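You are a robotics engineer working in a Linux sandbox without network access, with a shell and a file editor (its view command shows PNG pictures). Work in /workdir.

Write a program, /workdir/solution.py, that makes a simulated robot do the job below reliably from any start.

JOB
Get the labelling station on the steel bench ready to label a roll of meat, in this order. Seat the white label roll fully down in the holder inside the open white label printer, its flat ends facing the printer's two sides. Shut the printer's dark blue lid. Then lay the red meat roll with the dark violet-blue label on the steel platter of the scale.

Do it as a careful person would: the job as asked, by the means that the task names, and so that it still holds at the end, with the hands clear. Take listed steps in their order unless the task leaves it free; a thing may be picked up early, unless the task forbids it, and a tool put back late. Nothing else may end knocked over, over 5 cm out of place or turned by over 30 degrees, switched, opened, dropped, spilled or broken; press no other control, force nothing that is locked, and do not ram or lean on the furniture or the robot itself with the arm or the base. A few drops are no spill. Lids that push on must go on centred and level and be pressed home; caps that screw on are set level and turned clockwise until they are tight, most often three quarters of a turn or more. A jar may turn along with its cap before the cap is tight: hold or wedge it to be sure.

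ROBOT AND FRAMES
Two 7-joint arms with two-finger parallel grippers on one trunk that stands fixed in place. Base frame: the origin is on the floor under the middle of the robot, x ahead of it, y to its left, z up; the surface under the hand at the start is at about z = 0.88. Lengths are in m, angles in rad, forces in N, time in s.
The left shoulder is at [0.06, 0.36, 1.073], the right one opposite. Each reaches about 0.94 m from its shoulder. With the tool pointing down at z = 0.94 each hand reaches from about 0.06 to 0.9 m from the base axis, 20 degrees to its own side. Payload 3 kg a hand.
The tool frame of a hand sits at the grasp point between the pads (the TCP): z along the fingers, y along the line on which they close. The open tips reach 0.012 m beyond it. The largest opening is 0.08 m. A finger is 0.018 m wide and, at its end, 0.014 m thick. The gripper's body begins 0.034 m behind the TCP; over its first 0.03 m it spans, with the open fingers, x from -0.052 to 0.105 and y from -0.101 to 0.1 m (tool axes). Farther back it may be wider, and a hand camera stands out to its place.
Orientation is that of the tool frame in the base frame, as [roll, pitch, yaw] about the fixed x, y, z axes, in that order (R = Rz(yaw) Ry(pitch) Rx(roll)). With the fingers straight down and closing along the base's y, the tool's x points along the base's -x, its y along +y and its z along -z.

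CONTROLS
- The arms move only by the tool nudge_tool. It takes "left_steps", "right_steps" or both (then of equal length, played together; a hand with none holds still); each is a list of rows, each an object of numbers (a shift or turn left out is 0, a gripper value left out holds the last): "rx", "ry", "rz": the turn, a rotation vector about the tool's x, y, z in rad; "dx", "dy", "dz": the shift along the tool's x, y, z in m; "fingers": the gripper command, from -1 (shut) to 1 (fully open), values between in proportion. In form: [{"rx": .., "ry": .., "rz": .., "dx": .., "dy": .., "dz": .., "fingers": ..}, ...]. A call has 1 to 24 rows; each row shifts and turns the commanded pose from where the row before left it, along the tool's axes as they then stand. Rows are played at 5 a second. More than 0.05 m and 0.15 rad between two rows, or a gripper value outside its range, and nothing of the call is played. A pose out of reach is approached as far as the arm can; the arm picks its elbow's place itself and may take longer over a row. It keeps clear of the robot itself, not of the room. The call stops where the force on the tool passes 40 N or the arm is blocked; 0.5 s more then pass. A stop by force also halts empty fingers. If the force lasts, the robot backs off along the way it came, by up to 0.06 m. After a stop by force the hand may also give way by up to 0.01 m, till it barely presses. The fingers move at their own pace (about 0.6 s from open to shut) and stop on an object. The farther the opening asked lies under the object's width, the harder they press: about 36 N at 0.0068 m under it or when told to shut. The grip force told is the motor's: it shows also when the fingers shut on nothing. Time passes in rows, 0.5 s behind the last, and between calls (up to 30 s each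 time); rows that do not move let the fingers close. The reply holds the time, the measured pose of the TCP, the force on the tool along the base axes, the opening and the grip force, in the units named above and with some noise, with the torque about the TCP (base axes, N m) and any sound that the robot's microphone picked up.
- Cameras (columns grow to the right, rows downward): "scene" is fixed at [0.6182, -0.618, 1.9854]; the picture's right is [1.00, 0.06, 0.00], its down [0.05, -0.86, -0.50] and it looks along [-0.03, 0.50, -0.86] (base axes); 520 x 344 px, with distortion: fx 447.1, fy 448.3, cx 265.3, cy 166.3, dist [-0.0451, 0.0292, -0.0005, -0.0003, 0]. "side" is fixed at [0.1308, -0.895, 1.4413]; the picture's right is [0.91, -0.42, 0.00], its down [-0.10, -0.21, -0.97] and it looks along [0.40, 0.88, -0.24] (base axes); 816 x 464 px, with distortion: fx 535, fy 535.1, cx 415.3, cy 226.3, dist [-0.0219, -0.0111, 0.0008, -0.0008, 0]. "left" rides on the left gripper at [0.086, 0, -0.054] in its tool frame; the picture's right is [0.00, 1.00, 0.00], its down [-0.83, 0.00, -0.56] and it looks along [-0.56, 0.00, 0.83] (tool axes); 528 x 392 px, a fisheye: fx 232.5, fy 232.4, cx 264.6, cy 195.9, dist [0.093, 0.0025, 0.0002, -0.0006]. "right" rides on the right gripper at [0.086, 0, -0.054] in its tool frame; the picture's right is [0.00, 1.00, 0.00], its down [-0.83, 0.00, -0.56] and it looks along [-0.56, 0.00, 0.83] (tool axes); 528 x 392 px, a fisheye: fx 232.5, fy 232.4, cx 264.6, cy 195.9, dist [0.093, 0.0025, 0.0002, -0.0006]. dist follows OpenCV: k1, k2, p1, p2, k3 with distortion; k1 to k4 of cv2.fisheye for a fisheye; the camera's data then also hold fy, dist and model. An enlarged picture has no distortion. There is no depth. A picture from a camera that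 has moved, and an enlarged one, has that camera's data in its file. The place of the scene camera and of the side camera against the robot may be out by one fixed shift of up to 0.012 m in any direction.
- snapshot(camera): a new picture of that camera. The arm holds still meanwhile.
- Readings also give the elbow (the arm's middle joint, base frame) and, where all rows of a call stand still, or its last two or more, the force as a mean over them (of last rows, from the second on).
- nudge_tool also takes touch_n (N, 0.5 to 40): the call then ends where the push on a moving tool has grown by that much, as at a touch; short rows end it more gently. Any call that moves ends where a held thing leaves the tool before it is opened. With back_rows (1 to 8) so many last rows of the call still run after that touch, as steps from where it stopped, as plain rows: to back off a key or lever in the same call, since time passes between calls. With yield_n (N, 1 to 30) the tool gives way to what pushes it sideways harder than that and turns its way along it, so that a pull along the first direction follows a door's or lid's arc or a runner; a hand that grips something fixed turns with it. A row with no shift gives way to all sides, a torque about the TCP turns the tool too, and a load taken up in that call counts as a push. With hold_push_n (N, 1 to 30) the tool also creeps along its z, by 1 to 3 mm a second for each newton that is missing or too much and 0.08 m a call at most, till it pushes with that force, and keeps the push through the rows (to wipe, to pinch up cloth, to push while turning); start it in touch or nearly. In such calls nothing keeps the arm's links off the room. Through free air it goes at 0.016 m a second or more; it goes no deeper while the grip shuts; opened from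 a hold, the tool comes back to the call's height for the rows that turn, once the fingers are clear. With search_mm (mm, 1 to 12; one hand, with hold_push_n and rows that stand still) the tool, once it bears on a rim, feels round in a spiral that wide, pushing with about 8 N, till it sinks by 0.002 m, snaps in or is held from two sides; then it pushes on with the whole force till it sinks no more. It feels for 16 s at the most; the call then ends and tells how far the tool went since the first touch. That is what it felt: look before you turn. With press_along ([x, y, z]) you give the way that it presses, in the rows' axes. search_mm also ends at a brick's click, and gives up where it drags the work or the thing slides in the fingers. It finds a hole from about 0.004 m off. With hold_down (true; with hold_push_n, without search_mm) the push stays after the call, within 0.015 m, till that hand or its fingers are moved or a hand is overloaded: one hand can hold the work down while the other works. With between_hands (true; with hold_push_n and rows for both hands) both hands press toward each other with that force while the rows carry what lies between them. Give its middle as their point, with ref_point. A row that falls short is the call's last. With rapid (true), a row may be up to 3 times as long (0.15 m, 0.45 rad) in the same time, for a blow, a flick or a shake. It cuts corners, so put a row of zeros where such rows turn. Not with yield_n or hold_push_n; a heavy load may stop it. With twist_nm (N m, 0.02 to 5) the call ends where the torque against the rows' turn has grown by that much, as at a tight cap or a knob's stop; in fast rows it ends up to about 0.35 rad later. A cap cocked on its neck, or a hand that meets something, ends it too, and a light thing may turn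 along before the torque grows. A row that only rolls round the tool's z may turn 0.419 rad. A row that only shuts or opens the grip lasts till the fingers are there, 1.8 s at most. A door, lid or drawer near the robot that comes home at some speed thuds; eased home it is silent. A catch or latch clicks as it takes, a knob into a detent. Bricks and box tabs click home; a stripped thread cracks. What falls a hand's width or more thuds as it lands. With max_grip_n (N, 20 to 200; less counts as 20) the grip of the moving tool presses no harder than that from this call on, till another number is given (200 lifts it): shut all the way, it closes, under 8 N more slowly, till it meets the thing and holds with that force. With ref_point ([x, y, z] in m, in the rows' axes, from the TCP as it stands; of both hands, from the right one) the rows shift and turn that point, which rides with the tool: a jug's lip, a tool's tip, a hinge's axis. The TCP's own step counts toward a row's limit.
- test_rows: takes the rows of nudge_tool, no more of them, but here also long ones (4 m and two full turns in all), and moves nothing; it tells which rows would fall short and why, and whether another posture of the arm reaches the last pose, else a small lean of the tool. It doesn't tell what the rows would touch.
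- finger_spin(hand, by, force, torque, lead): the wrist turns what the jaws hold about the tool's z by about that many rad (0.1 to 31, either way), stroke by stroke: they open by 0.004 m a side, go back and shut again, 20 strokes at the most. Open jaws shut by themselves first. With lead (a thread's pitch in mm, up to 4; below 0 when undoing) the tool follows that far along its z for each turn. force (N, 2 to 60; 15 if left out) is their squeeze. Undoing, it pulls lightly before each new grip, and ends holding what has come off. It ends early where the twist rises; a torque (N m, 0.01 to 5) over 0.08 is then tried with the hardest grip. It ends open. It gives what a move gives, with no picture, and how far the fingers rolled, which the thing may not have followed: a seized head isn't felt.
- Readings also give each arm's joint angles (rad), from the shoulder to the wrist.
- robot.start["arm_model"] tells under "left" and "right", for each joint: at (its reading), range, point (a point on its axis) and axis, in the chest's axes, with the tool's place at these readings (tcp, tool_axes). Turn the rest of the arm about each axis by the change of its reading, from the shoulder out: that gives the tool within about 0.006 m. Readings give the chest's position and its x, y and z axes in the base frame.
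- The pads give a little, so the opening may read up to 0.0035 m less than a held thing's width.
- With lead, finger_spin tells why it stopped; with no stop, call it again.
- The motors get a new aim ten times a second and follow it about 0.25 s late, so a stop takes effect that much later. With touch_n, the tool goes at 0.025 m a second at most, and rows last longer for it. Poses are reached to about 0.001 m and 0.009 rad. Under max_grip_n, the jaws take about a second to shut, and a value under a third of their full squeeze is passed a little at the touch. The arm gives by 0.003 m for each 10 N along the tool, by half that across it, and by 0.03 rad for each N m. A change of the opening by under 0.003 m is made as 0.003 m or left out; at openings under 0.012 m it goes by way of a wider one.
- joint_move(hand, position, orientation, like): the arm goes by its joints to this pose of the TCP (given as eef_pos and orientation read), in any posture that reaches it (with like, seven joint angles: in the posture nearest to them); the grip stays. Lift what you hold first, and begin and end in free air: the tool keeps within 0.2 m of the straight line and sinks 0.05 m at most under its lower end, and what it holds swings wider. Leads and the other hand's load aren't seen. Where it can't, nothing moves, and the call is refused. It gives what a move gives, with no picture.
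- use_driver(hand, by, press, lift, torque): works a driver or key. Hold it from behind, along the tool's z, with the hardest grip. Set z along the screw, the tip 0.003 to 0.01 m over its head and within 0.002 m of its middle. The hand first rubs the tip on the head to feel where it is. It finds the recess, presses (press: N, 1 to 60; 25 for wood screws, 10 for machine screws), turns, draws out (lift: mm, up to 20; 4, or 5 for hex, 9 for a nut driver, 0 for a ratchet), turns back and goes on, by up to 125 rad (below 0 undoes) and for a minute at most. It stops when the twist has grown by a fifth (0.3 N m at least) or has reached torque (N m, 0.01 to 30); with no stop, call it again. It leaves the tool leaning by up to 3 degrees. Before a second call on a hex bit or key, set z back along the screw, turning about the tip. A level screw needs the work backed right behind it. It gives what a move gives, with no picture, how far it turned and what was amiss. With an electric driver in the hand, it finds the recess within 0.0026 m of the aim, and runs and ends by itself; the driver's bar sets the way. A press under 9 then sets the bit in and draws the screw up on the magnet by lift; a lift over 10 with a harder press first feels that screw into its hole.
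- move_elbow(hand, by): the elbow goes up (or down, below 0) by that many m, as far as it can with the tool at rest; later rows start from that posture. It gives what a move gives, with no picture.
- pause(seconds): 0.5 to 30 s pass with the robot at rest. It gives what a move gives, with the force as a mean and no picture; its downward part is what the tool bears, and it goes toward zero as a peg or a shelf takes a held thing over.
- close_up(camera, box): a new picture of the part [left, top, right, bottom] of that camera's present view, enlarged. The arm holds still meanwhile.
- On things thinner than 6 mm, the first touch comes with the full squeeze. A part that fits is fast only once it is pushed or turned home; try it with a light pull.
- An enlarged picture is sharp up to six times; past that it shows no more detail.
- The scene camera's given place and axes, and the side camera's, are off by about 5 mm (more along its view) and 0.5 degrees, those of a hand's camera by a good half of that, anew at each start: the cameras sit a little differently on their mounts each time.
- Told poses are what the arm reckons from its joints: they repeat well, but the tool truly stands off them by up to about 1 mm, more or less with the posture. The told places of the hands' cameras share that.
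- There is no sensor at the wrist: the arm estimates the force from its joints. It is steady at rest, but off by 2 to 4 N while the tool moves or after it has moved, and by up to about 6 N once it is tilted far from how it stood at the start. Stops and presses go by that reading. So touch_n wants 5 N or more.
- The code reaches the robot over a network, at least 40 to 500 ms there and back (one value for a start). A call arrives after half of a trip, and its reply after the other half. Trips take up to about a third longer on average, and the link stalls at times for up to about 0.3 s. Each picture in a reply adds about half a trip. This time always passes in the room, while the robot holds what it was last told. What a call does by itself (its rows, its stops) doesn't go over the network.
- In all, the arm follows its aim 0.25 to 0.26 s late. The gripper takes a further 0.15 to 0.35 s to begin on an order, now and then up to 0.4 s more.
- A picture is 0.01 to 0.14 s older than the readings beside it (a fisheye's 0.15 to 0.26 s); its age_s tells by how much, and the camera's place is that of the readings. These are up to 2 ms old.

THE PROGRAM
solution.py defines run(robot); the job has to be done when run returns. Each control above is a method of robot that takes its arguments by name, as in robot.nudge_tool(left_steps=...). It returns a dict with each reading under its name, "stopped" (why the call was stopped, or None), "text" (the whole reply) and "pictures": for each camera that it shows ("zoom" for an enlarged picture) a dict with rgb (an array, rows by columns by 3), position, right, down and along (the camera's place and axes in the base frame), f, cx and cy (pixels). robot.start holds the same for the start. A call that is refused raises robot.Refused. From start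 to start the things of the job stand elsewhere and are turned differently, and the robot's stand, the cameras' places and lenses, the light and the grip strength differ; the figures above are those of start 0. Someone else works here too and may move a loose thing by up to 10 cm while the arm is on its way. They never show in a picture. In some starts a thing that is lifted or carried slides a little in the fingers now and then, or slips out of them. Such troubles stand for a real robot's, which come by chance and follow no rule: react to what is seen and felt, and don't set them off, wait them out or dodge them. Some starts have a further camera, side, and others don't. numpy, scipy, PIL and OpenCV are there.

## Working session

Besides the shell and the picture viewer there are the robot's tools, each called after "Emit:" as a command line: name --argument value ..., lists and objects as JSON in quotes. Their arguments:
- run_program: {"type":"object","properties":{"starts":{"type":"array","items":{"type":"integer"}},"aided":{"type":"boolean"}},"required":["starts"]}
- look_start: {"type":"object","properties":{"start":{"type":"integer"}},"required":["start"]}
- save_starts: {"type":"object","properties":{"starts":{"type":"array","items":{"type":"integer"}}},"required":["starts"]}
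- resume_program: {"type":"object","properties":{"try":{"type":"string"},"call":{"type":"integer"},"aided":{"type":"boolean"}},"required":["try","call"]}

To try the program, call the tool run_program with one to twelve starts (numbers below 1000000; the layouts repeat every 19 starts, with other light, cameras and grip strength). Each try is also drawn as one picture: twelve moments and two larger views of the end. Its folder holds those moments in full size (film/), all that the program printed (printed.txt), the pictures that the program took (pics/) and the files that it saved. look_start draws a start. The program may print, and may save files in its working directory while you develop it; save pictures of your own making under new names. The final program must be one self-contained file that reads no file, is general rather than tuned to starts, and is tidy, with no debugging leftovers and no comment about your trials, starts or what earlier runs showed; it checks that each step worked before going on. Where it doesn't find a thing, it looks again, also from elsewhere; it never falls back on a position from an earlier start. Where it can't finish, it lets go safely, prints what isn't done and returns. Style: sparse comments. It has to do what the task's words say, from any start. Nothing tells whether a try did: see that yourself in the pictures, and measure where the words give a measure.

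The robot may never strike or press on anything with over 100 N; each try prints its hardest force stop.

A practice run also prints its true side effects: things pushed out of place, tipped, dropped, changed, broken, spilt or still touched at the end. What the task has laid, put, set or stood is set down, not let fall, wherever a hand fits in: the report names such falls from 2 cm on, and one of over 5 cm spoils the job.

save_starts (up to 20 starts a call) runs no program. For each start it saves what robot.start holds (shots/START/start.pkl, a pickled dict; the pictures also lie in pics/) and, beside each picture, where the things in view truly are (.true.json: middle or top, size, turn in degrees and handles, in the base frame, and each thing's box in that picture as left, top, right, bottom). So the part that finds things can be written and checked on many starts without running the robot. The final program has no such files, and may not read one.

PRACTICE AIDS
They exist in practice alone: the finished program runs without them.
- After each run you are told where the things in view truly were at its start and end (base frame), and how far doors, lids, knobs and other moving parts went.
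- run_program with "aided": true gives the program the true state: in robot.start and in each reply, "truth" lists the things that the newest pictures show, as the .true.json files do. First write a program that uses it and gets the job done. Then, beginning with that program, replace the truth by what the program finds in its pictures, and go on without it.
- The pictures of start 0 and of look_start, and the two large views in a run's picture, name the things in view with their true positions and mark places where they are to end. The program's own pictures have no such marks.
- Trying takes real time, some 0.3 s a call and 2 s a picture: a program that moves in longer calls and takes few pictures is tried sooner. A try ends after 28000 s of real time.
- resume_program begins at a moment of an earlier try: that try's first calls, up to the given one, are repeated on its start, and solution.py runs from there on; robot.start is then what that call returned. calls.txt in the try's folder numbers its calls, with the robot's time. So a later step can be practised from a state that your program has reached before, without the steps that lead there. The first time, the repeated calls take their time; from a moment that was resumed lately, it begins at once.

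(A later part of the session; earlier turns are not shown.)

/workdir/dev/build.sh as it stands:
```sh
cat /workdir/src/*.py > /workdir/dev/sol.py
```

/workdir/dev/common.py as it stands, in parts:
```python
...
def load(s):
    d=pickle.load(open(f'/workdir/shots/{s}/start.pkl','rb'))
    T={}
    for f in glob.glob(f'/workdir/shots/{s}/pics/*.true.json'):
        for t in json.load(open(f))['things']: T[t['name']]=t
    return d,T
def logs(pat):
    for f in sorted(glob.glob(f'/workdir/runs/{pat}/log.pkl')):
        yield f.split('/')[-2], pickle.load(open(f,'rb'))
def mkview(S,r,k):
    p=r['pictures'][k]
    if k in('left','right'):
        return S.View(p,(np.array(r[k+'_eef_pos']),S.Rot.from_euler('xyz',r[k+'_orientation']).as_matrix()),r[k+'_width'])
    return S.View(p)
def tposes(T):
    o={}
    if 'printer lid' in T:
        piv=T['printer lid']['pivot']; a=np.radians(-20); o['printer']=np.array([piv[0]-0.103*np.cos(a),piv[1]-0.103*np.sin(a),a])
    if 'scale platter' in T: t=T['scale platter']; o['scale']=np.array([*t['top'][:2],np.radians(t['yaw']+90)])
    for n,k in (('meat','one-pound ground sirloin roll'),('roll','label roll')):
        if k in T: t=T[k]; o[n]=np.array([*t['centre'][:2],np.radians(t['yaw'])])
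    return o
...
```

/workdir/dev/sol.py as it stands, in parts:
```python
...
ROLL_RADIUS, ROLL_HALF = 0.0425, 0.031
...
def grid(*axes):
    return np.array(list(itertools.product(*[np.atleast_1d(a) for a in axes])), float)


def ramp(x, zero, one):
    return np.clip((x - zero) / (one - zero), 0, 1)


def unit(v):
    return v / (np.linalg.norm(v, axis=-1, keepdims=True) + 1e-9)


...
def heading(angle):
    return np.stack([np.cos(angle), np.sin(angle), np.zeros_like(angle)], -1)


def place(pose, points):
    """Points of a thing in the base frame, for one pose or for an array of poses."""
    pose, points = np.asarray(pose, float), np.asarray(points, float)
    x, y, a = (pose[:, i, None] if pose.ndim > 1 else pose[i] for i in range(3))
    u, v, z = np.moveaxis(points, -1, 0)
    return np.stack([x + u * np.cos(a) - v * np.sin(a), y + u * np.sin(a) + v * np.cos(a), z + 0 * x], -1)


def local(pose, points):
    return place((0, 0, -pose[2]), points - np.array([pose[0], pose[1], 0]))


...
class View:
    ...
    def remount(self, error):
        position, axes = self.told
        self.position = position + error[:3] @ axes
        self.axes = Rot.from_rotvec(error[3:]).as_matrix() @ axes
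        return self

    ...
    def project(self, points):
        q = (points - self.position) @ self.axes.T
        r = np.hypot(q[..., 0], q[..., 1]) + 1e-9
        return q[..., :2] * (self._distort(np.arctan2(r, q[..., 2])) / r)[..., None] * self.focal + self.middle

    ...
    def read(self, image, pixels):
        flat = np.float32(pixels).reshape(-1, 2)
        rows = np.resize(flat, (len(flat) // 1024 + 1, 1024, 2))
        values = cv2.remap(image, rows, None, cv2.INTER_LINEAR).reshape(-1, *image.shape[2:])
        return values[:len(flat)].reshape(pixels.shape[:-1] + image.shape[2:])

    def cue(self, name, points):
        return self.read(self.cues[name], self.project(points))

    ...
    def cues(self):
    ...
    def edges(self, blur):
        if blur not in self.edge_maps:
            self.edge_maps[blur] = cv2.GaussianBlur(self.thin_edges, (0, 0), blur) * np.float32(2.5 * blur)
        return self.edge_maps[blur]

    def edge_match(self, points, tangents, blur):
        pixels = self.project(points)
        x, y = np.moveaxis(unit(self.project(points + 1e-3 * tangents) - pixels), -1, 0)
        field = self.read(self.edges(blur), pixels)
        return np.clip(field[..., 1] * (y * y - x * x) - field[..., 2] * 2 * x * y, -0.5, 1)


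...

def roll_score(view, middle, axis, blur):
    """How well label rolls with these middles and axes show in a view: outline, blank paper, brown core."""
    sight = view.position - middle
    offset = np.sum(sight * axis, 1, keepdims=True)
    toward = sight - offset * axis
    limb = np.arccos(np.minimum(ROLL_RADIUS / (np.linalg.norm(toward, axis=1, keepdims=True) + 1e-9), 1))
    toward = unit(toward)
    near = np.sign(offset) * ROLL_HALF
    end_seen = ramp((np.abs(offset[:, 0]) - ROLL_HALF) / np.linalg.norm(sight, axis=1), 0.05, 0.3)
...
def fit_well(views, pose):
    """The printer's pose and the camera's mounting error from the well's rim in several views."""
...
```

View /workdir/dev/m.png

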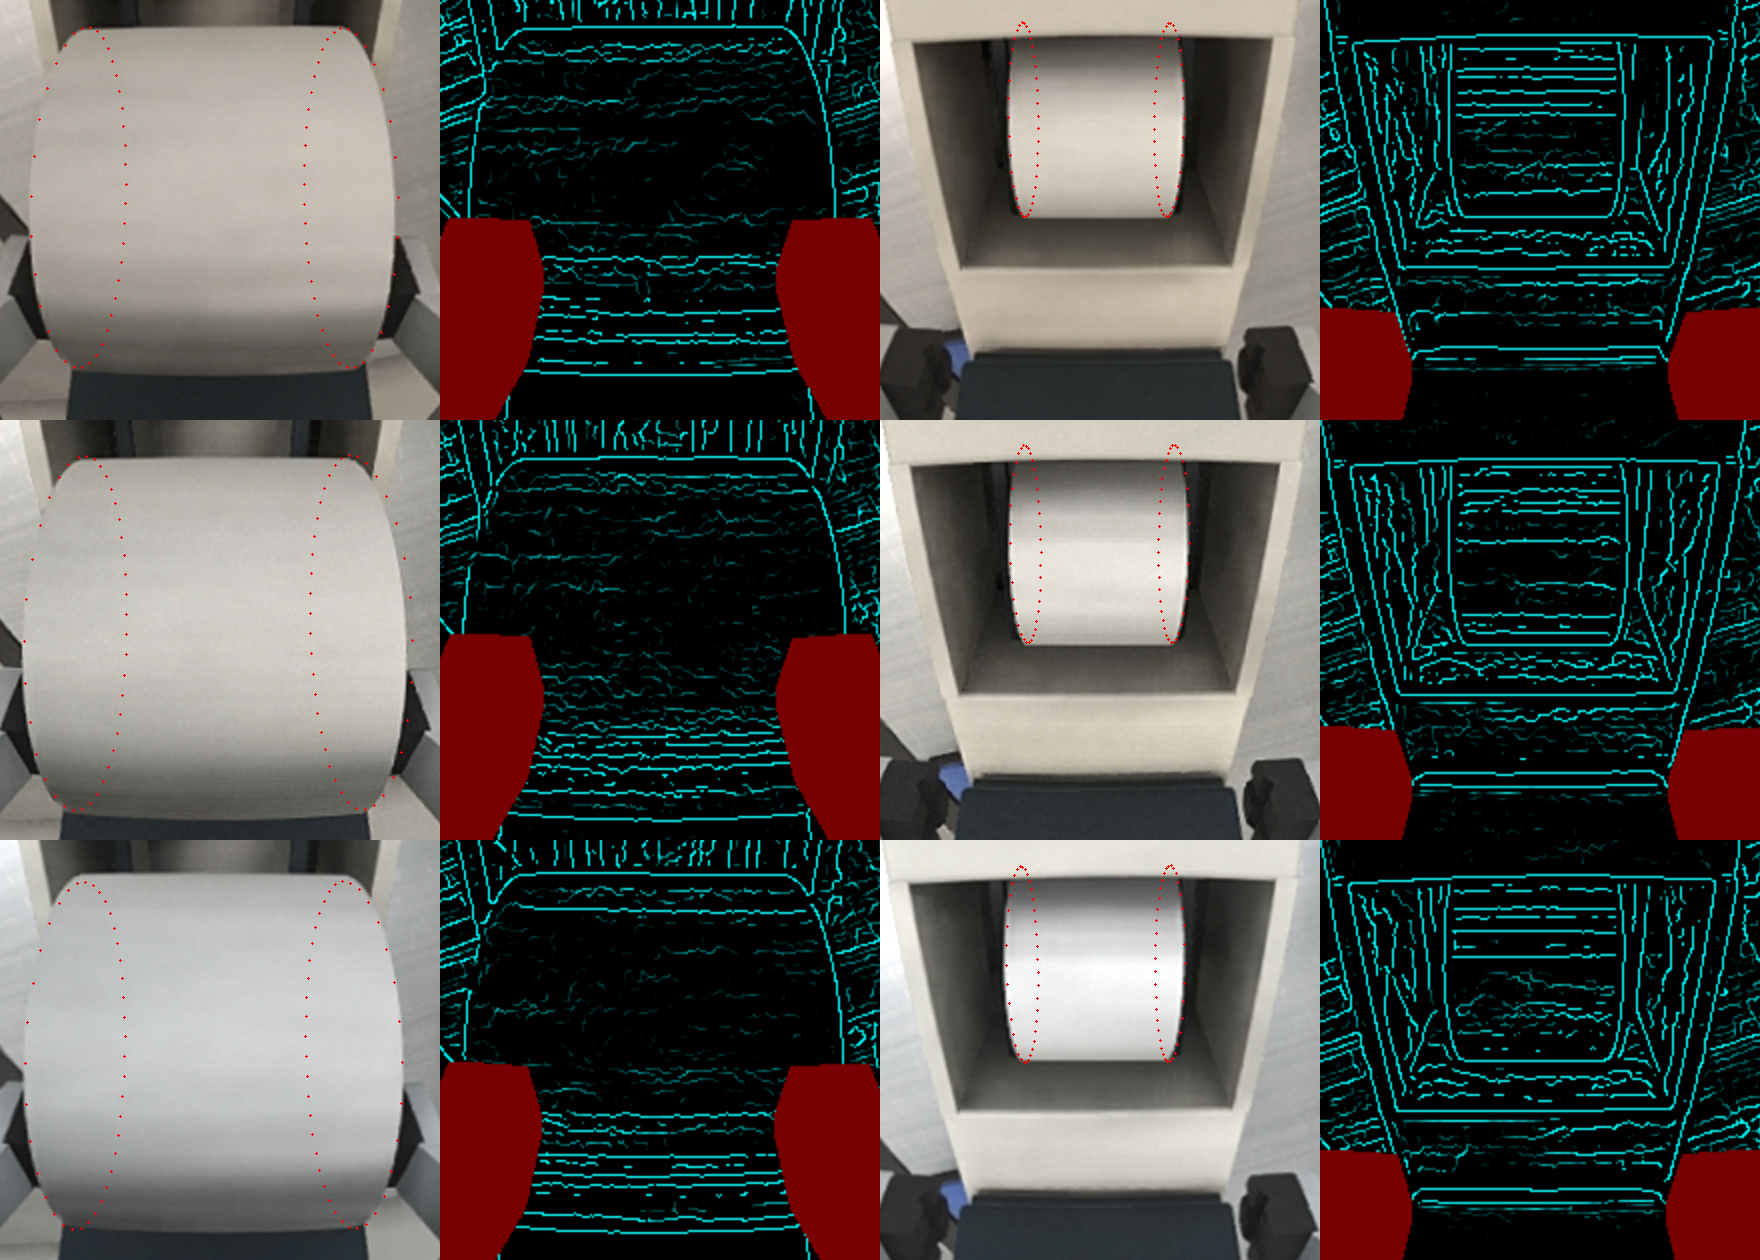

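```bash
cd /workdir && python3 - <<'EOF'
s=open('src/c_find.py').read()
i=s.index('def roll_score'); 
s=s[:i]+'''class RollSight:
    """Label rolls at these middles as a view sees them; angles go round the axis from the line of sight."""

    def __init__(self, view, middle, axis):
        sight = view.position - middle
        offset = np.sum(sight * axis, 1, keepdims=True)
        toward = sight - offset * axis
        self.view, self.middle, self.axis = view, middle[:, None], axis[:, None]
        self.toward, self.across = unit(toward)[:, None], np.cross(axis, unit(toward))[:, None]
        self.limb = np.arccos(np.minimum(ROLL_RADIUS / (np.linalg.norm(toward, axis=1, keepdims=True) + 1e-9), 1))
        self.near = np.sign(offset) * ROLL_HALF
        self.end_seen = ramp((np.abs(offset[:, 0]) - ROLL_HALF) / np.linalg.norm(sight, axis=1), 0.05, 0.3)

    def radial(self, angle):
        return np.cos(angle)[..., None] * self.toward + np.sin(angle)[..., None] * self.across

    def spot(self, angle, along, radius=ROLL_RADIUS):
        return self.middle + radius * self.radial(angle) + (along + 0 * angle)[..., None] * self.axis

    def likeness(self, tolerance):
        """Outline, blank paper and brown core, against any ground."""
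        view, limb, near = self.view, self.limb, self.near
        blur = view.blur(self.middle.mean((0, 1)), tolerance)

        def arc(angle, along):
            return view.edge_match(self.spot(angle, along), self.radial(angle + np.pi / 2), blur).mean(1)

        spread = np.linspace(-0.85, 0.85, 7)
        side, along = grid([-1, 1], np.linspace(-0.8, 0.8, 5) * ROLL_HALF).T
        outline = view.edge_match(self.spot(limb * side, along), self.axis, blur).mean(1)
        outline += 0.7 * (arc(limb * spread, near) + arc(limb * spread, -near))
        outline += 0.7 * self.end_seen * arc(np.pi + (np.pi - limb) * spread, near)
        side, along = grid([-0.45, 0, 0.45], [-0.01, 0.01]).T
        paper = view.project(self.spot(limb * side, along))
        blank = view.read(view.cues["pale"], paper) * ramp(view.read(view.edges(blur), paper)[..., 0], 0.9, 0.2)
        ring = np.linspace(0, 2 * np.pi, 8, endpoint=False) + 0 * limb
        core, face = (view.cue("warm", self.spot(ring, near, radius)).mean(1) for radius in (0.018, 0.032))
        return (outline / 2.4 + 0.3 * self.end_seen * ramp(core - face, 0, 0.03)) * blank.mean(1) ** 2

    def contrast(self):
        """How much lighter it is just inside the outline than just outside: for a dark ground."""
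        spread = np.linspace(-0.8, 0.8, 7)
        side, along = np.vstack([grid([-1, 1], spread), grid(spread, [-1, 1])]).T
        inner, outer = (self.spot(self.limb * side, along * (ROLL_HALF + d), ROLL_RADIUS + d) for d in (-0.001, 0.001))
        step = np.log((self.view.cue("light", inner) + 0.02) / (self.view.cue("light", outer) + 0.02))
        return (ramp(step, 0.05, 0.8) * (self.view.cue("seen", outer) > 0.99)).mean(1)
'''
open('src/c_find.py','w').write(s)
EOF
sh dev/build.sh
cat > dev/t8.py <<'EOF'
import sys,time; sys.path.insert(0,'/workdir/dev')
from common import *
from sol import *
import sol as S
np.set_printoptions(precision=1,suppress=True,linewidth=160)
for name,log in logs('00[67]*'):
    V=[mkview(S,r,'right') for tag,r in log if tag.startswith('p_')]
    if not V: continue
    tp=tposes({t['name']:t for t in log[0][1]['truth']})
    p,m,q=fit_well(V,tp['printer']); out=name
    for tag,r in log:
        if tag not in('r_over','r_seated','p_low'): continue
        v=mkview(S,r,'right').remount(m); T={t['name']:t for t in r['truth']}
        P=np.array(r['right_eef_pos']); R=Rot.from_euler('xyz',r['right_orientation']).as_matrix()
        if tag in('r_over',):
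            G=grid(np.arange(-0.025,0.025,0.001),[-0.001,0,0.001],np.arange(0.01,0.055,0.001))
            sc=RollSight(v,P+G@R.T,R[None,:,1]).contrast()
            out+=' | %s %.2f %s'%(tag[2:],sc.max(),(G[sc.argmax()]-R.T@(T['label roll']['centre']-P))*1e3)
        if tag in('r_seated','p_low'):
            G=grid(np.arange(-0.008,0.0081,0.002),np.arange(-0.004,0.0041,0.001),np.arange(0.946,1.02,0.002))
            sc=RollSight(v,place(p,G),heading(p[2:]+np.pi/2)).contrast()
            out+=' | %s %.2f %s'%(tag[2:],sc.max(),G[sc.argmax()]*1e3)
    print(out)
EOF
python3 dev/t8.py
```

```text
006_start1 | low 0.34 [   0.    4. 1018.] | over 0.52 [ 0.  -1.2 -0.9] | seated 0.65 [  4.   0. 954.]
006_start2 | low 0.33 [   6.    1. 1014.] | over 0.52 [ 1.3 -1.7  0.3] | seated 0.67 [  0.  -1. 956.]
006_start3 | low 0.33 [   8.   -4. 1012.] | over 0.49 [-0.9 -1.3  0.3] | seated 0.63 [  4.   0. 954.]
007_start10 | low 0.35 [   2.   -3. 1018.] | over 0.54 [ 2.4  0.8 -1.2] | seated 0.60 [  2.   1. 954.]
007_start4 | low 0.36 [   6.   -1. 1016.] | over 0.53 [ 0.8 -0.7  0.2] | seated 0.54 [ -2.   1. 958.]
007_start5 | low 0.31 [   0.    4. 1020.] | over 0.50 [ 0.5 -0.8 -0.4] | seated 0.65 [  0.   0. 958.]
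007_start6 | low 0.32 [   8.    2. 1012.] | over 0.53 [-0.  -1.2 -1. ] | seated 0.67 [  2.   0. 956.]
007_start7 | low 0.34 [   0.   -3. 1018.] | over 0.46 [ 1.2 -0.1  0.1] | seated 0.67 [  0.   0. 958.]
007_start8 | low 0.33 [   8.   -2. 1016.] | over 0.52 [ 1.9 -0.1 -0.4] | seated 0.59 [  2.   1. 954.]
007_start9 | low 0.37 [   0.   -3. 1020.] | over 0.49 [-0.6  1.3 -0.3] | seated 0.62 [  2.   2. 956.]
```

```bash
cd /workdir && cat dev/t2.py; python3 - <<'EOF'
import sys; sys.path.insert(0,'/workdir/dev')
from common import *
d,T=load(0)
for n,t in T.items(): print(n,{k:v for k,v in t.items() if k not in('name','box','handles')})
EOF
```

```text
import sys,time; sys.path.insert(0,'/workdir/dev')
from common import *; import sol as S
def free(tp):
    poses=S.grid(np.arange(0.2,0.68,0.012),np.arange(-0.45,0.55,0.012),np.arange(0,np.pi,np.pi/12))
    X=poses*[1,1,0]
    for n,lo,hi in (('printer',(-0.146,-0.065),(0.17,0.065)),('scale',(-0.276,-0.17),(0.145,0.17)),('meat',(-0.07,-0.031),(0.07,0.031))):
        q=S.local(tp[n],X)[:,:2]; k=~np.all((q>np.array(lo)-0.02)&(q<np.array(hi)+0.02),1); poses=poses[k]; X=X[k]
    return poses
def rep(tag,V,tp,poses):
    t0=time.time(); p,sc=S.find_roll(V,poses)
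    oth=[r for r in S.find_roll.last if np.hypot(*(r[0]-p)[:2])>0.03]
    print(tag,err(p,tp['roll'],np.pi),sc.round(2),round(sc.sum(),2),[(round(float(o[1]),2),o[0][:2].round(2).tolist()) for o in oth[:1]],'%.1f'%(time.time()-t0))
if __name__=='__main__':
  for s in range(19):
    d,T=load(s); tp=tposes(T)
    V=[mkview(S,d,k) for k in ('left','right','scene')]
    P=S.meat_pattern(0.88); print('meat',err(P.find(V),tp['meat']),np.round(P.last,2),end=' || ')
    rep(s,V,tp,free(tp))
  for name,log in logs('00[67]*'):
    tp=tposes({t['name']:t for t in log[0][1]['truth']})
    V=[mkview(S,r,k) for tag,r in log if tag in('survey',) for k in r['pictures']]
    rep(name,V,tp,free(tp))
label roll {'centre': [0.401, -0.099, 0.923], 'size': [0.062, 0.085, 0.085], 'yaw': 84.0, 'tilt': 0, 'foot_top_z': [0.88, 0.965]}
label bay {'top': [0.517, -0.328, 0.911], 'size': [0.068, 0.096], 'yaw': -110.0}
printer lid {'centre': [0.645, -0.375, 1.131], 'moves': 'turns', 'axis': [0.34, 0.94, 0.0], 'pivot': [0.614, -0.364, 1.007], 'now': 105.0, 'shut_open': [0.0, 105.0]}
one-pound ground sirloin roll {'centre': [0.265, 0.261, 0.911], 'size': [0.166, 0.063, 0.062], 'yaw': -73.0, 'tilt': 0, 'foot_top_z': [0.88, 0.941]}
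scale platter {'top': [0.766, 0.021, 0.98], 'size': [0.33, 0.28], 'yaw': -90.0}
lid spring pin {'centre': [0.411, -0.338, 1.001], 'moves': 'slides', 'axis': [0.0, 0.0, 1.0], 'now': 0.007, 'shut_open': [-0.001, 0.007]}
lid release {'centre': [0.379, -0.359, 0.997], 'moves': 'turns', 'axis': [0.94, -0.34, 0.0], 'pivot': [0.382, -0.352, 0.964], 'now': -0.0, 'shut_open': [0.0, 14.0]}
```

```bash
cd /workdir && cat > dev/t6.py <<'EOF'
import sys,time; sys.path.insert(0,'/workdir/dev')
from common import *
from sol import *
np.set_printoptions(precision=1,suppress=True,linewidth=160)
for name,log in logs('007_start[4569]'):
    tp=tposes({t['name']:t for t in log[0][1]['truth']})
    for tag,r in log[1:]:
        if tag in('p_low','r_over','r_in','r_seated'):
            print(name,tag,local(tp['printer'],np.array(r['right_eef_pos']))*1e3,r['right_contact_force'],r['right_width'])
for tag,r in log:
    if tag=='r_in': print(r['text'][:900])
EOF
python3 dev/t6.py; cat runs/007_start4/printed.txt
```

```text
007_start4 p_low [   0.     0.5 1074.3] [0.4, 0.4, 0.1] 0.08
007_start4 r_over [   0.5    1.4 1095.8] [-0.1, 0.2, -2.4] 0.0626
007_start4 r_in [ -0.8   1.5 983.6] [1.9, -2.5, 0.7] 0.0626
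007_start4 r_seated [  -1.8    1.1 1089.7] [2.1, 0.1, -2.3] 0.0685
007_start5 p_low [  -0.9   -0.1 1075. ] [0.0, -0.8, 0.0] 0.0801
007_start5 r_over [  -0.9    0.2 1095.4] [1.7, -0.8, -0.8] 0.0624
007_start5 r_in [  1.1   1.1 985.2] [2.8, -0.6, -2.1] 0.0624
007_start5 r_seated [   0.6    0.6 1089.8] [2.2, 0.8, -0.2] 0.0683
007_start6 p_low [  -0.3    0.7 1074.9] [0.9, -0.8, 0.4] 0.08
007_start6 r_over [   0.     1.7 1096. ] [-0.8, -0.4, -2.4] 0.0623
007_start6 r_in [  0.4   1.1 983.9] [-0.4, -1.2, -0.7] 0.0623
007_start6 r_seated [  -0.7    0.4 1090.1] [0.6, -0.8, -1.6] 0.0684
007_start9 p_low [  -1.     1.7 1074.7] [-1.2, -0.4, 1.1] 0.0799
007_start9 r_over [   0.3    1.  1093.3] [-0.5, 1.0, -1.0] 0.0624
007_start9 r_in [ -0.2   2.1 983.9] [-1.1, 0.9, 0.2] 0.0624
007_start9 r_seated [  -0.5    1.1 1090.4] [-0.2, -0.4, -0.5] 0.0684
taken
  in hand label [ 0.   -0.    0.03] 70.0 0 0.0626 22.9
heard click
lid z 1.0255
  in hand one-p [ 0.001 -0.     0.005] -90.0 0 0.0628 23.7
placed z [0.7762, 0.1613, 1.0161]
```

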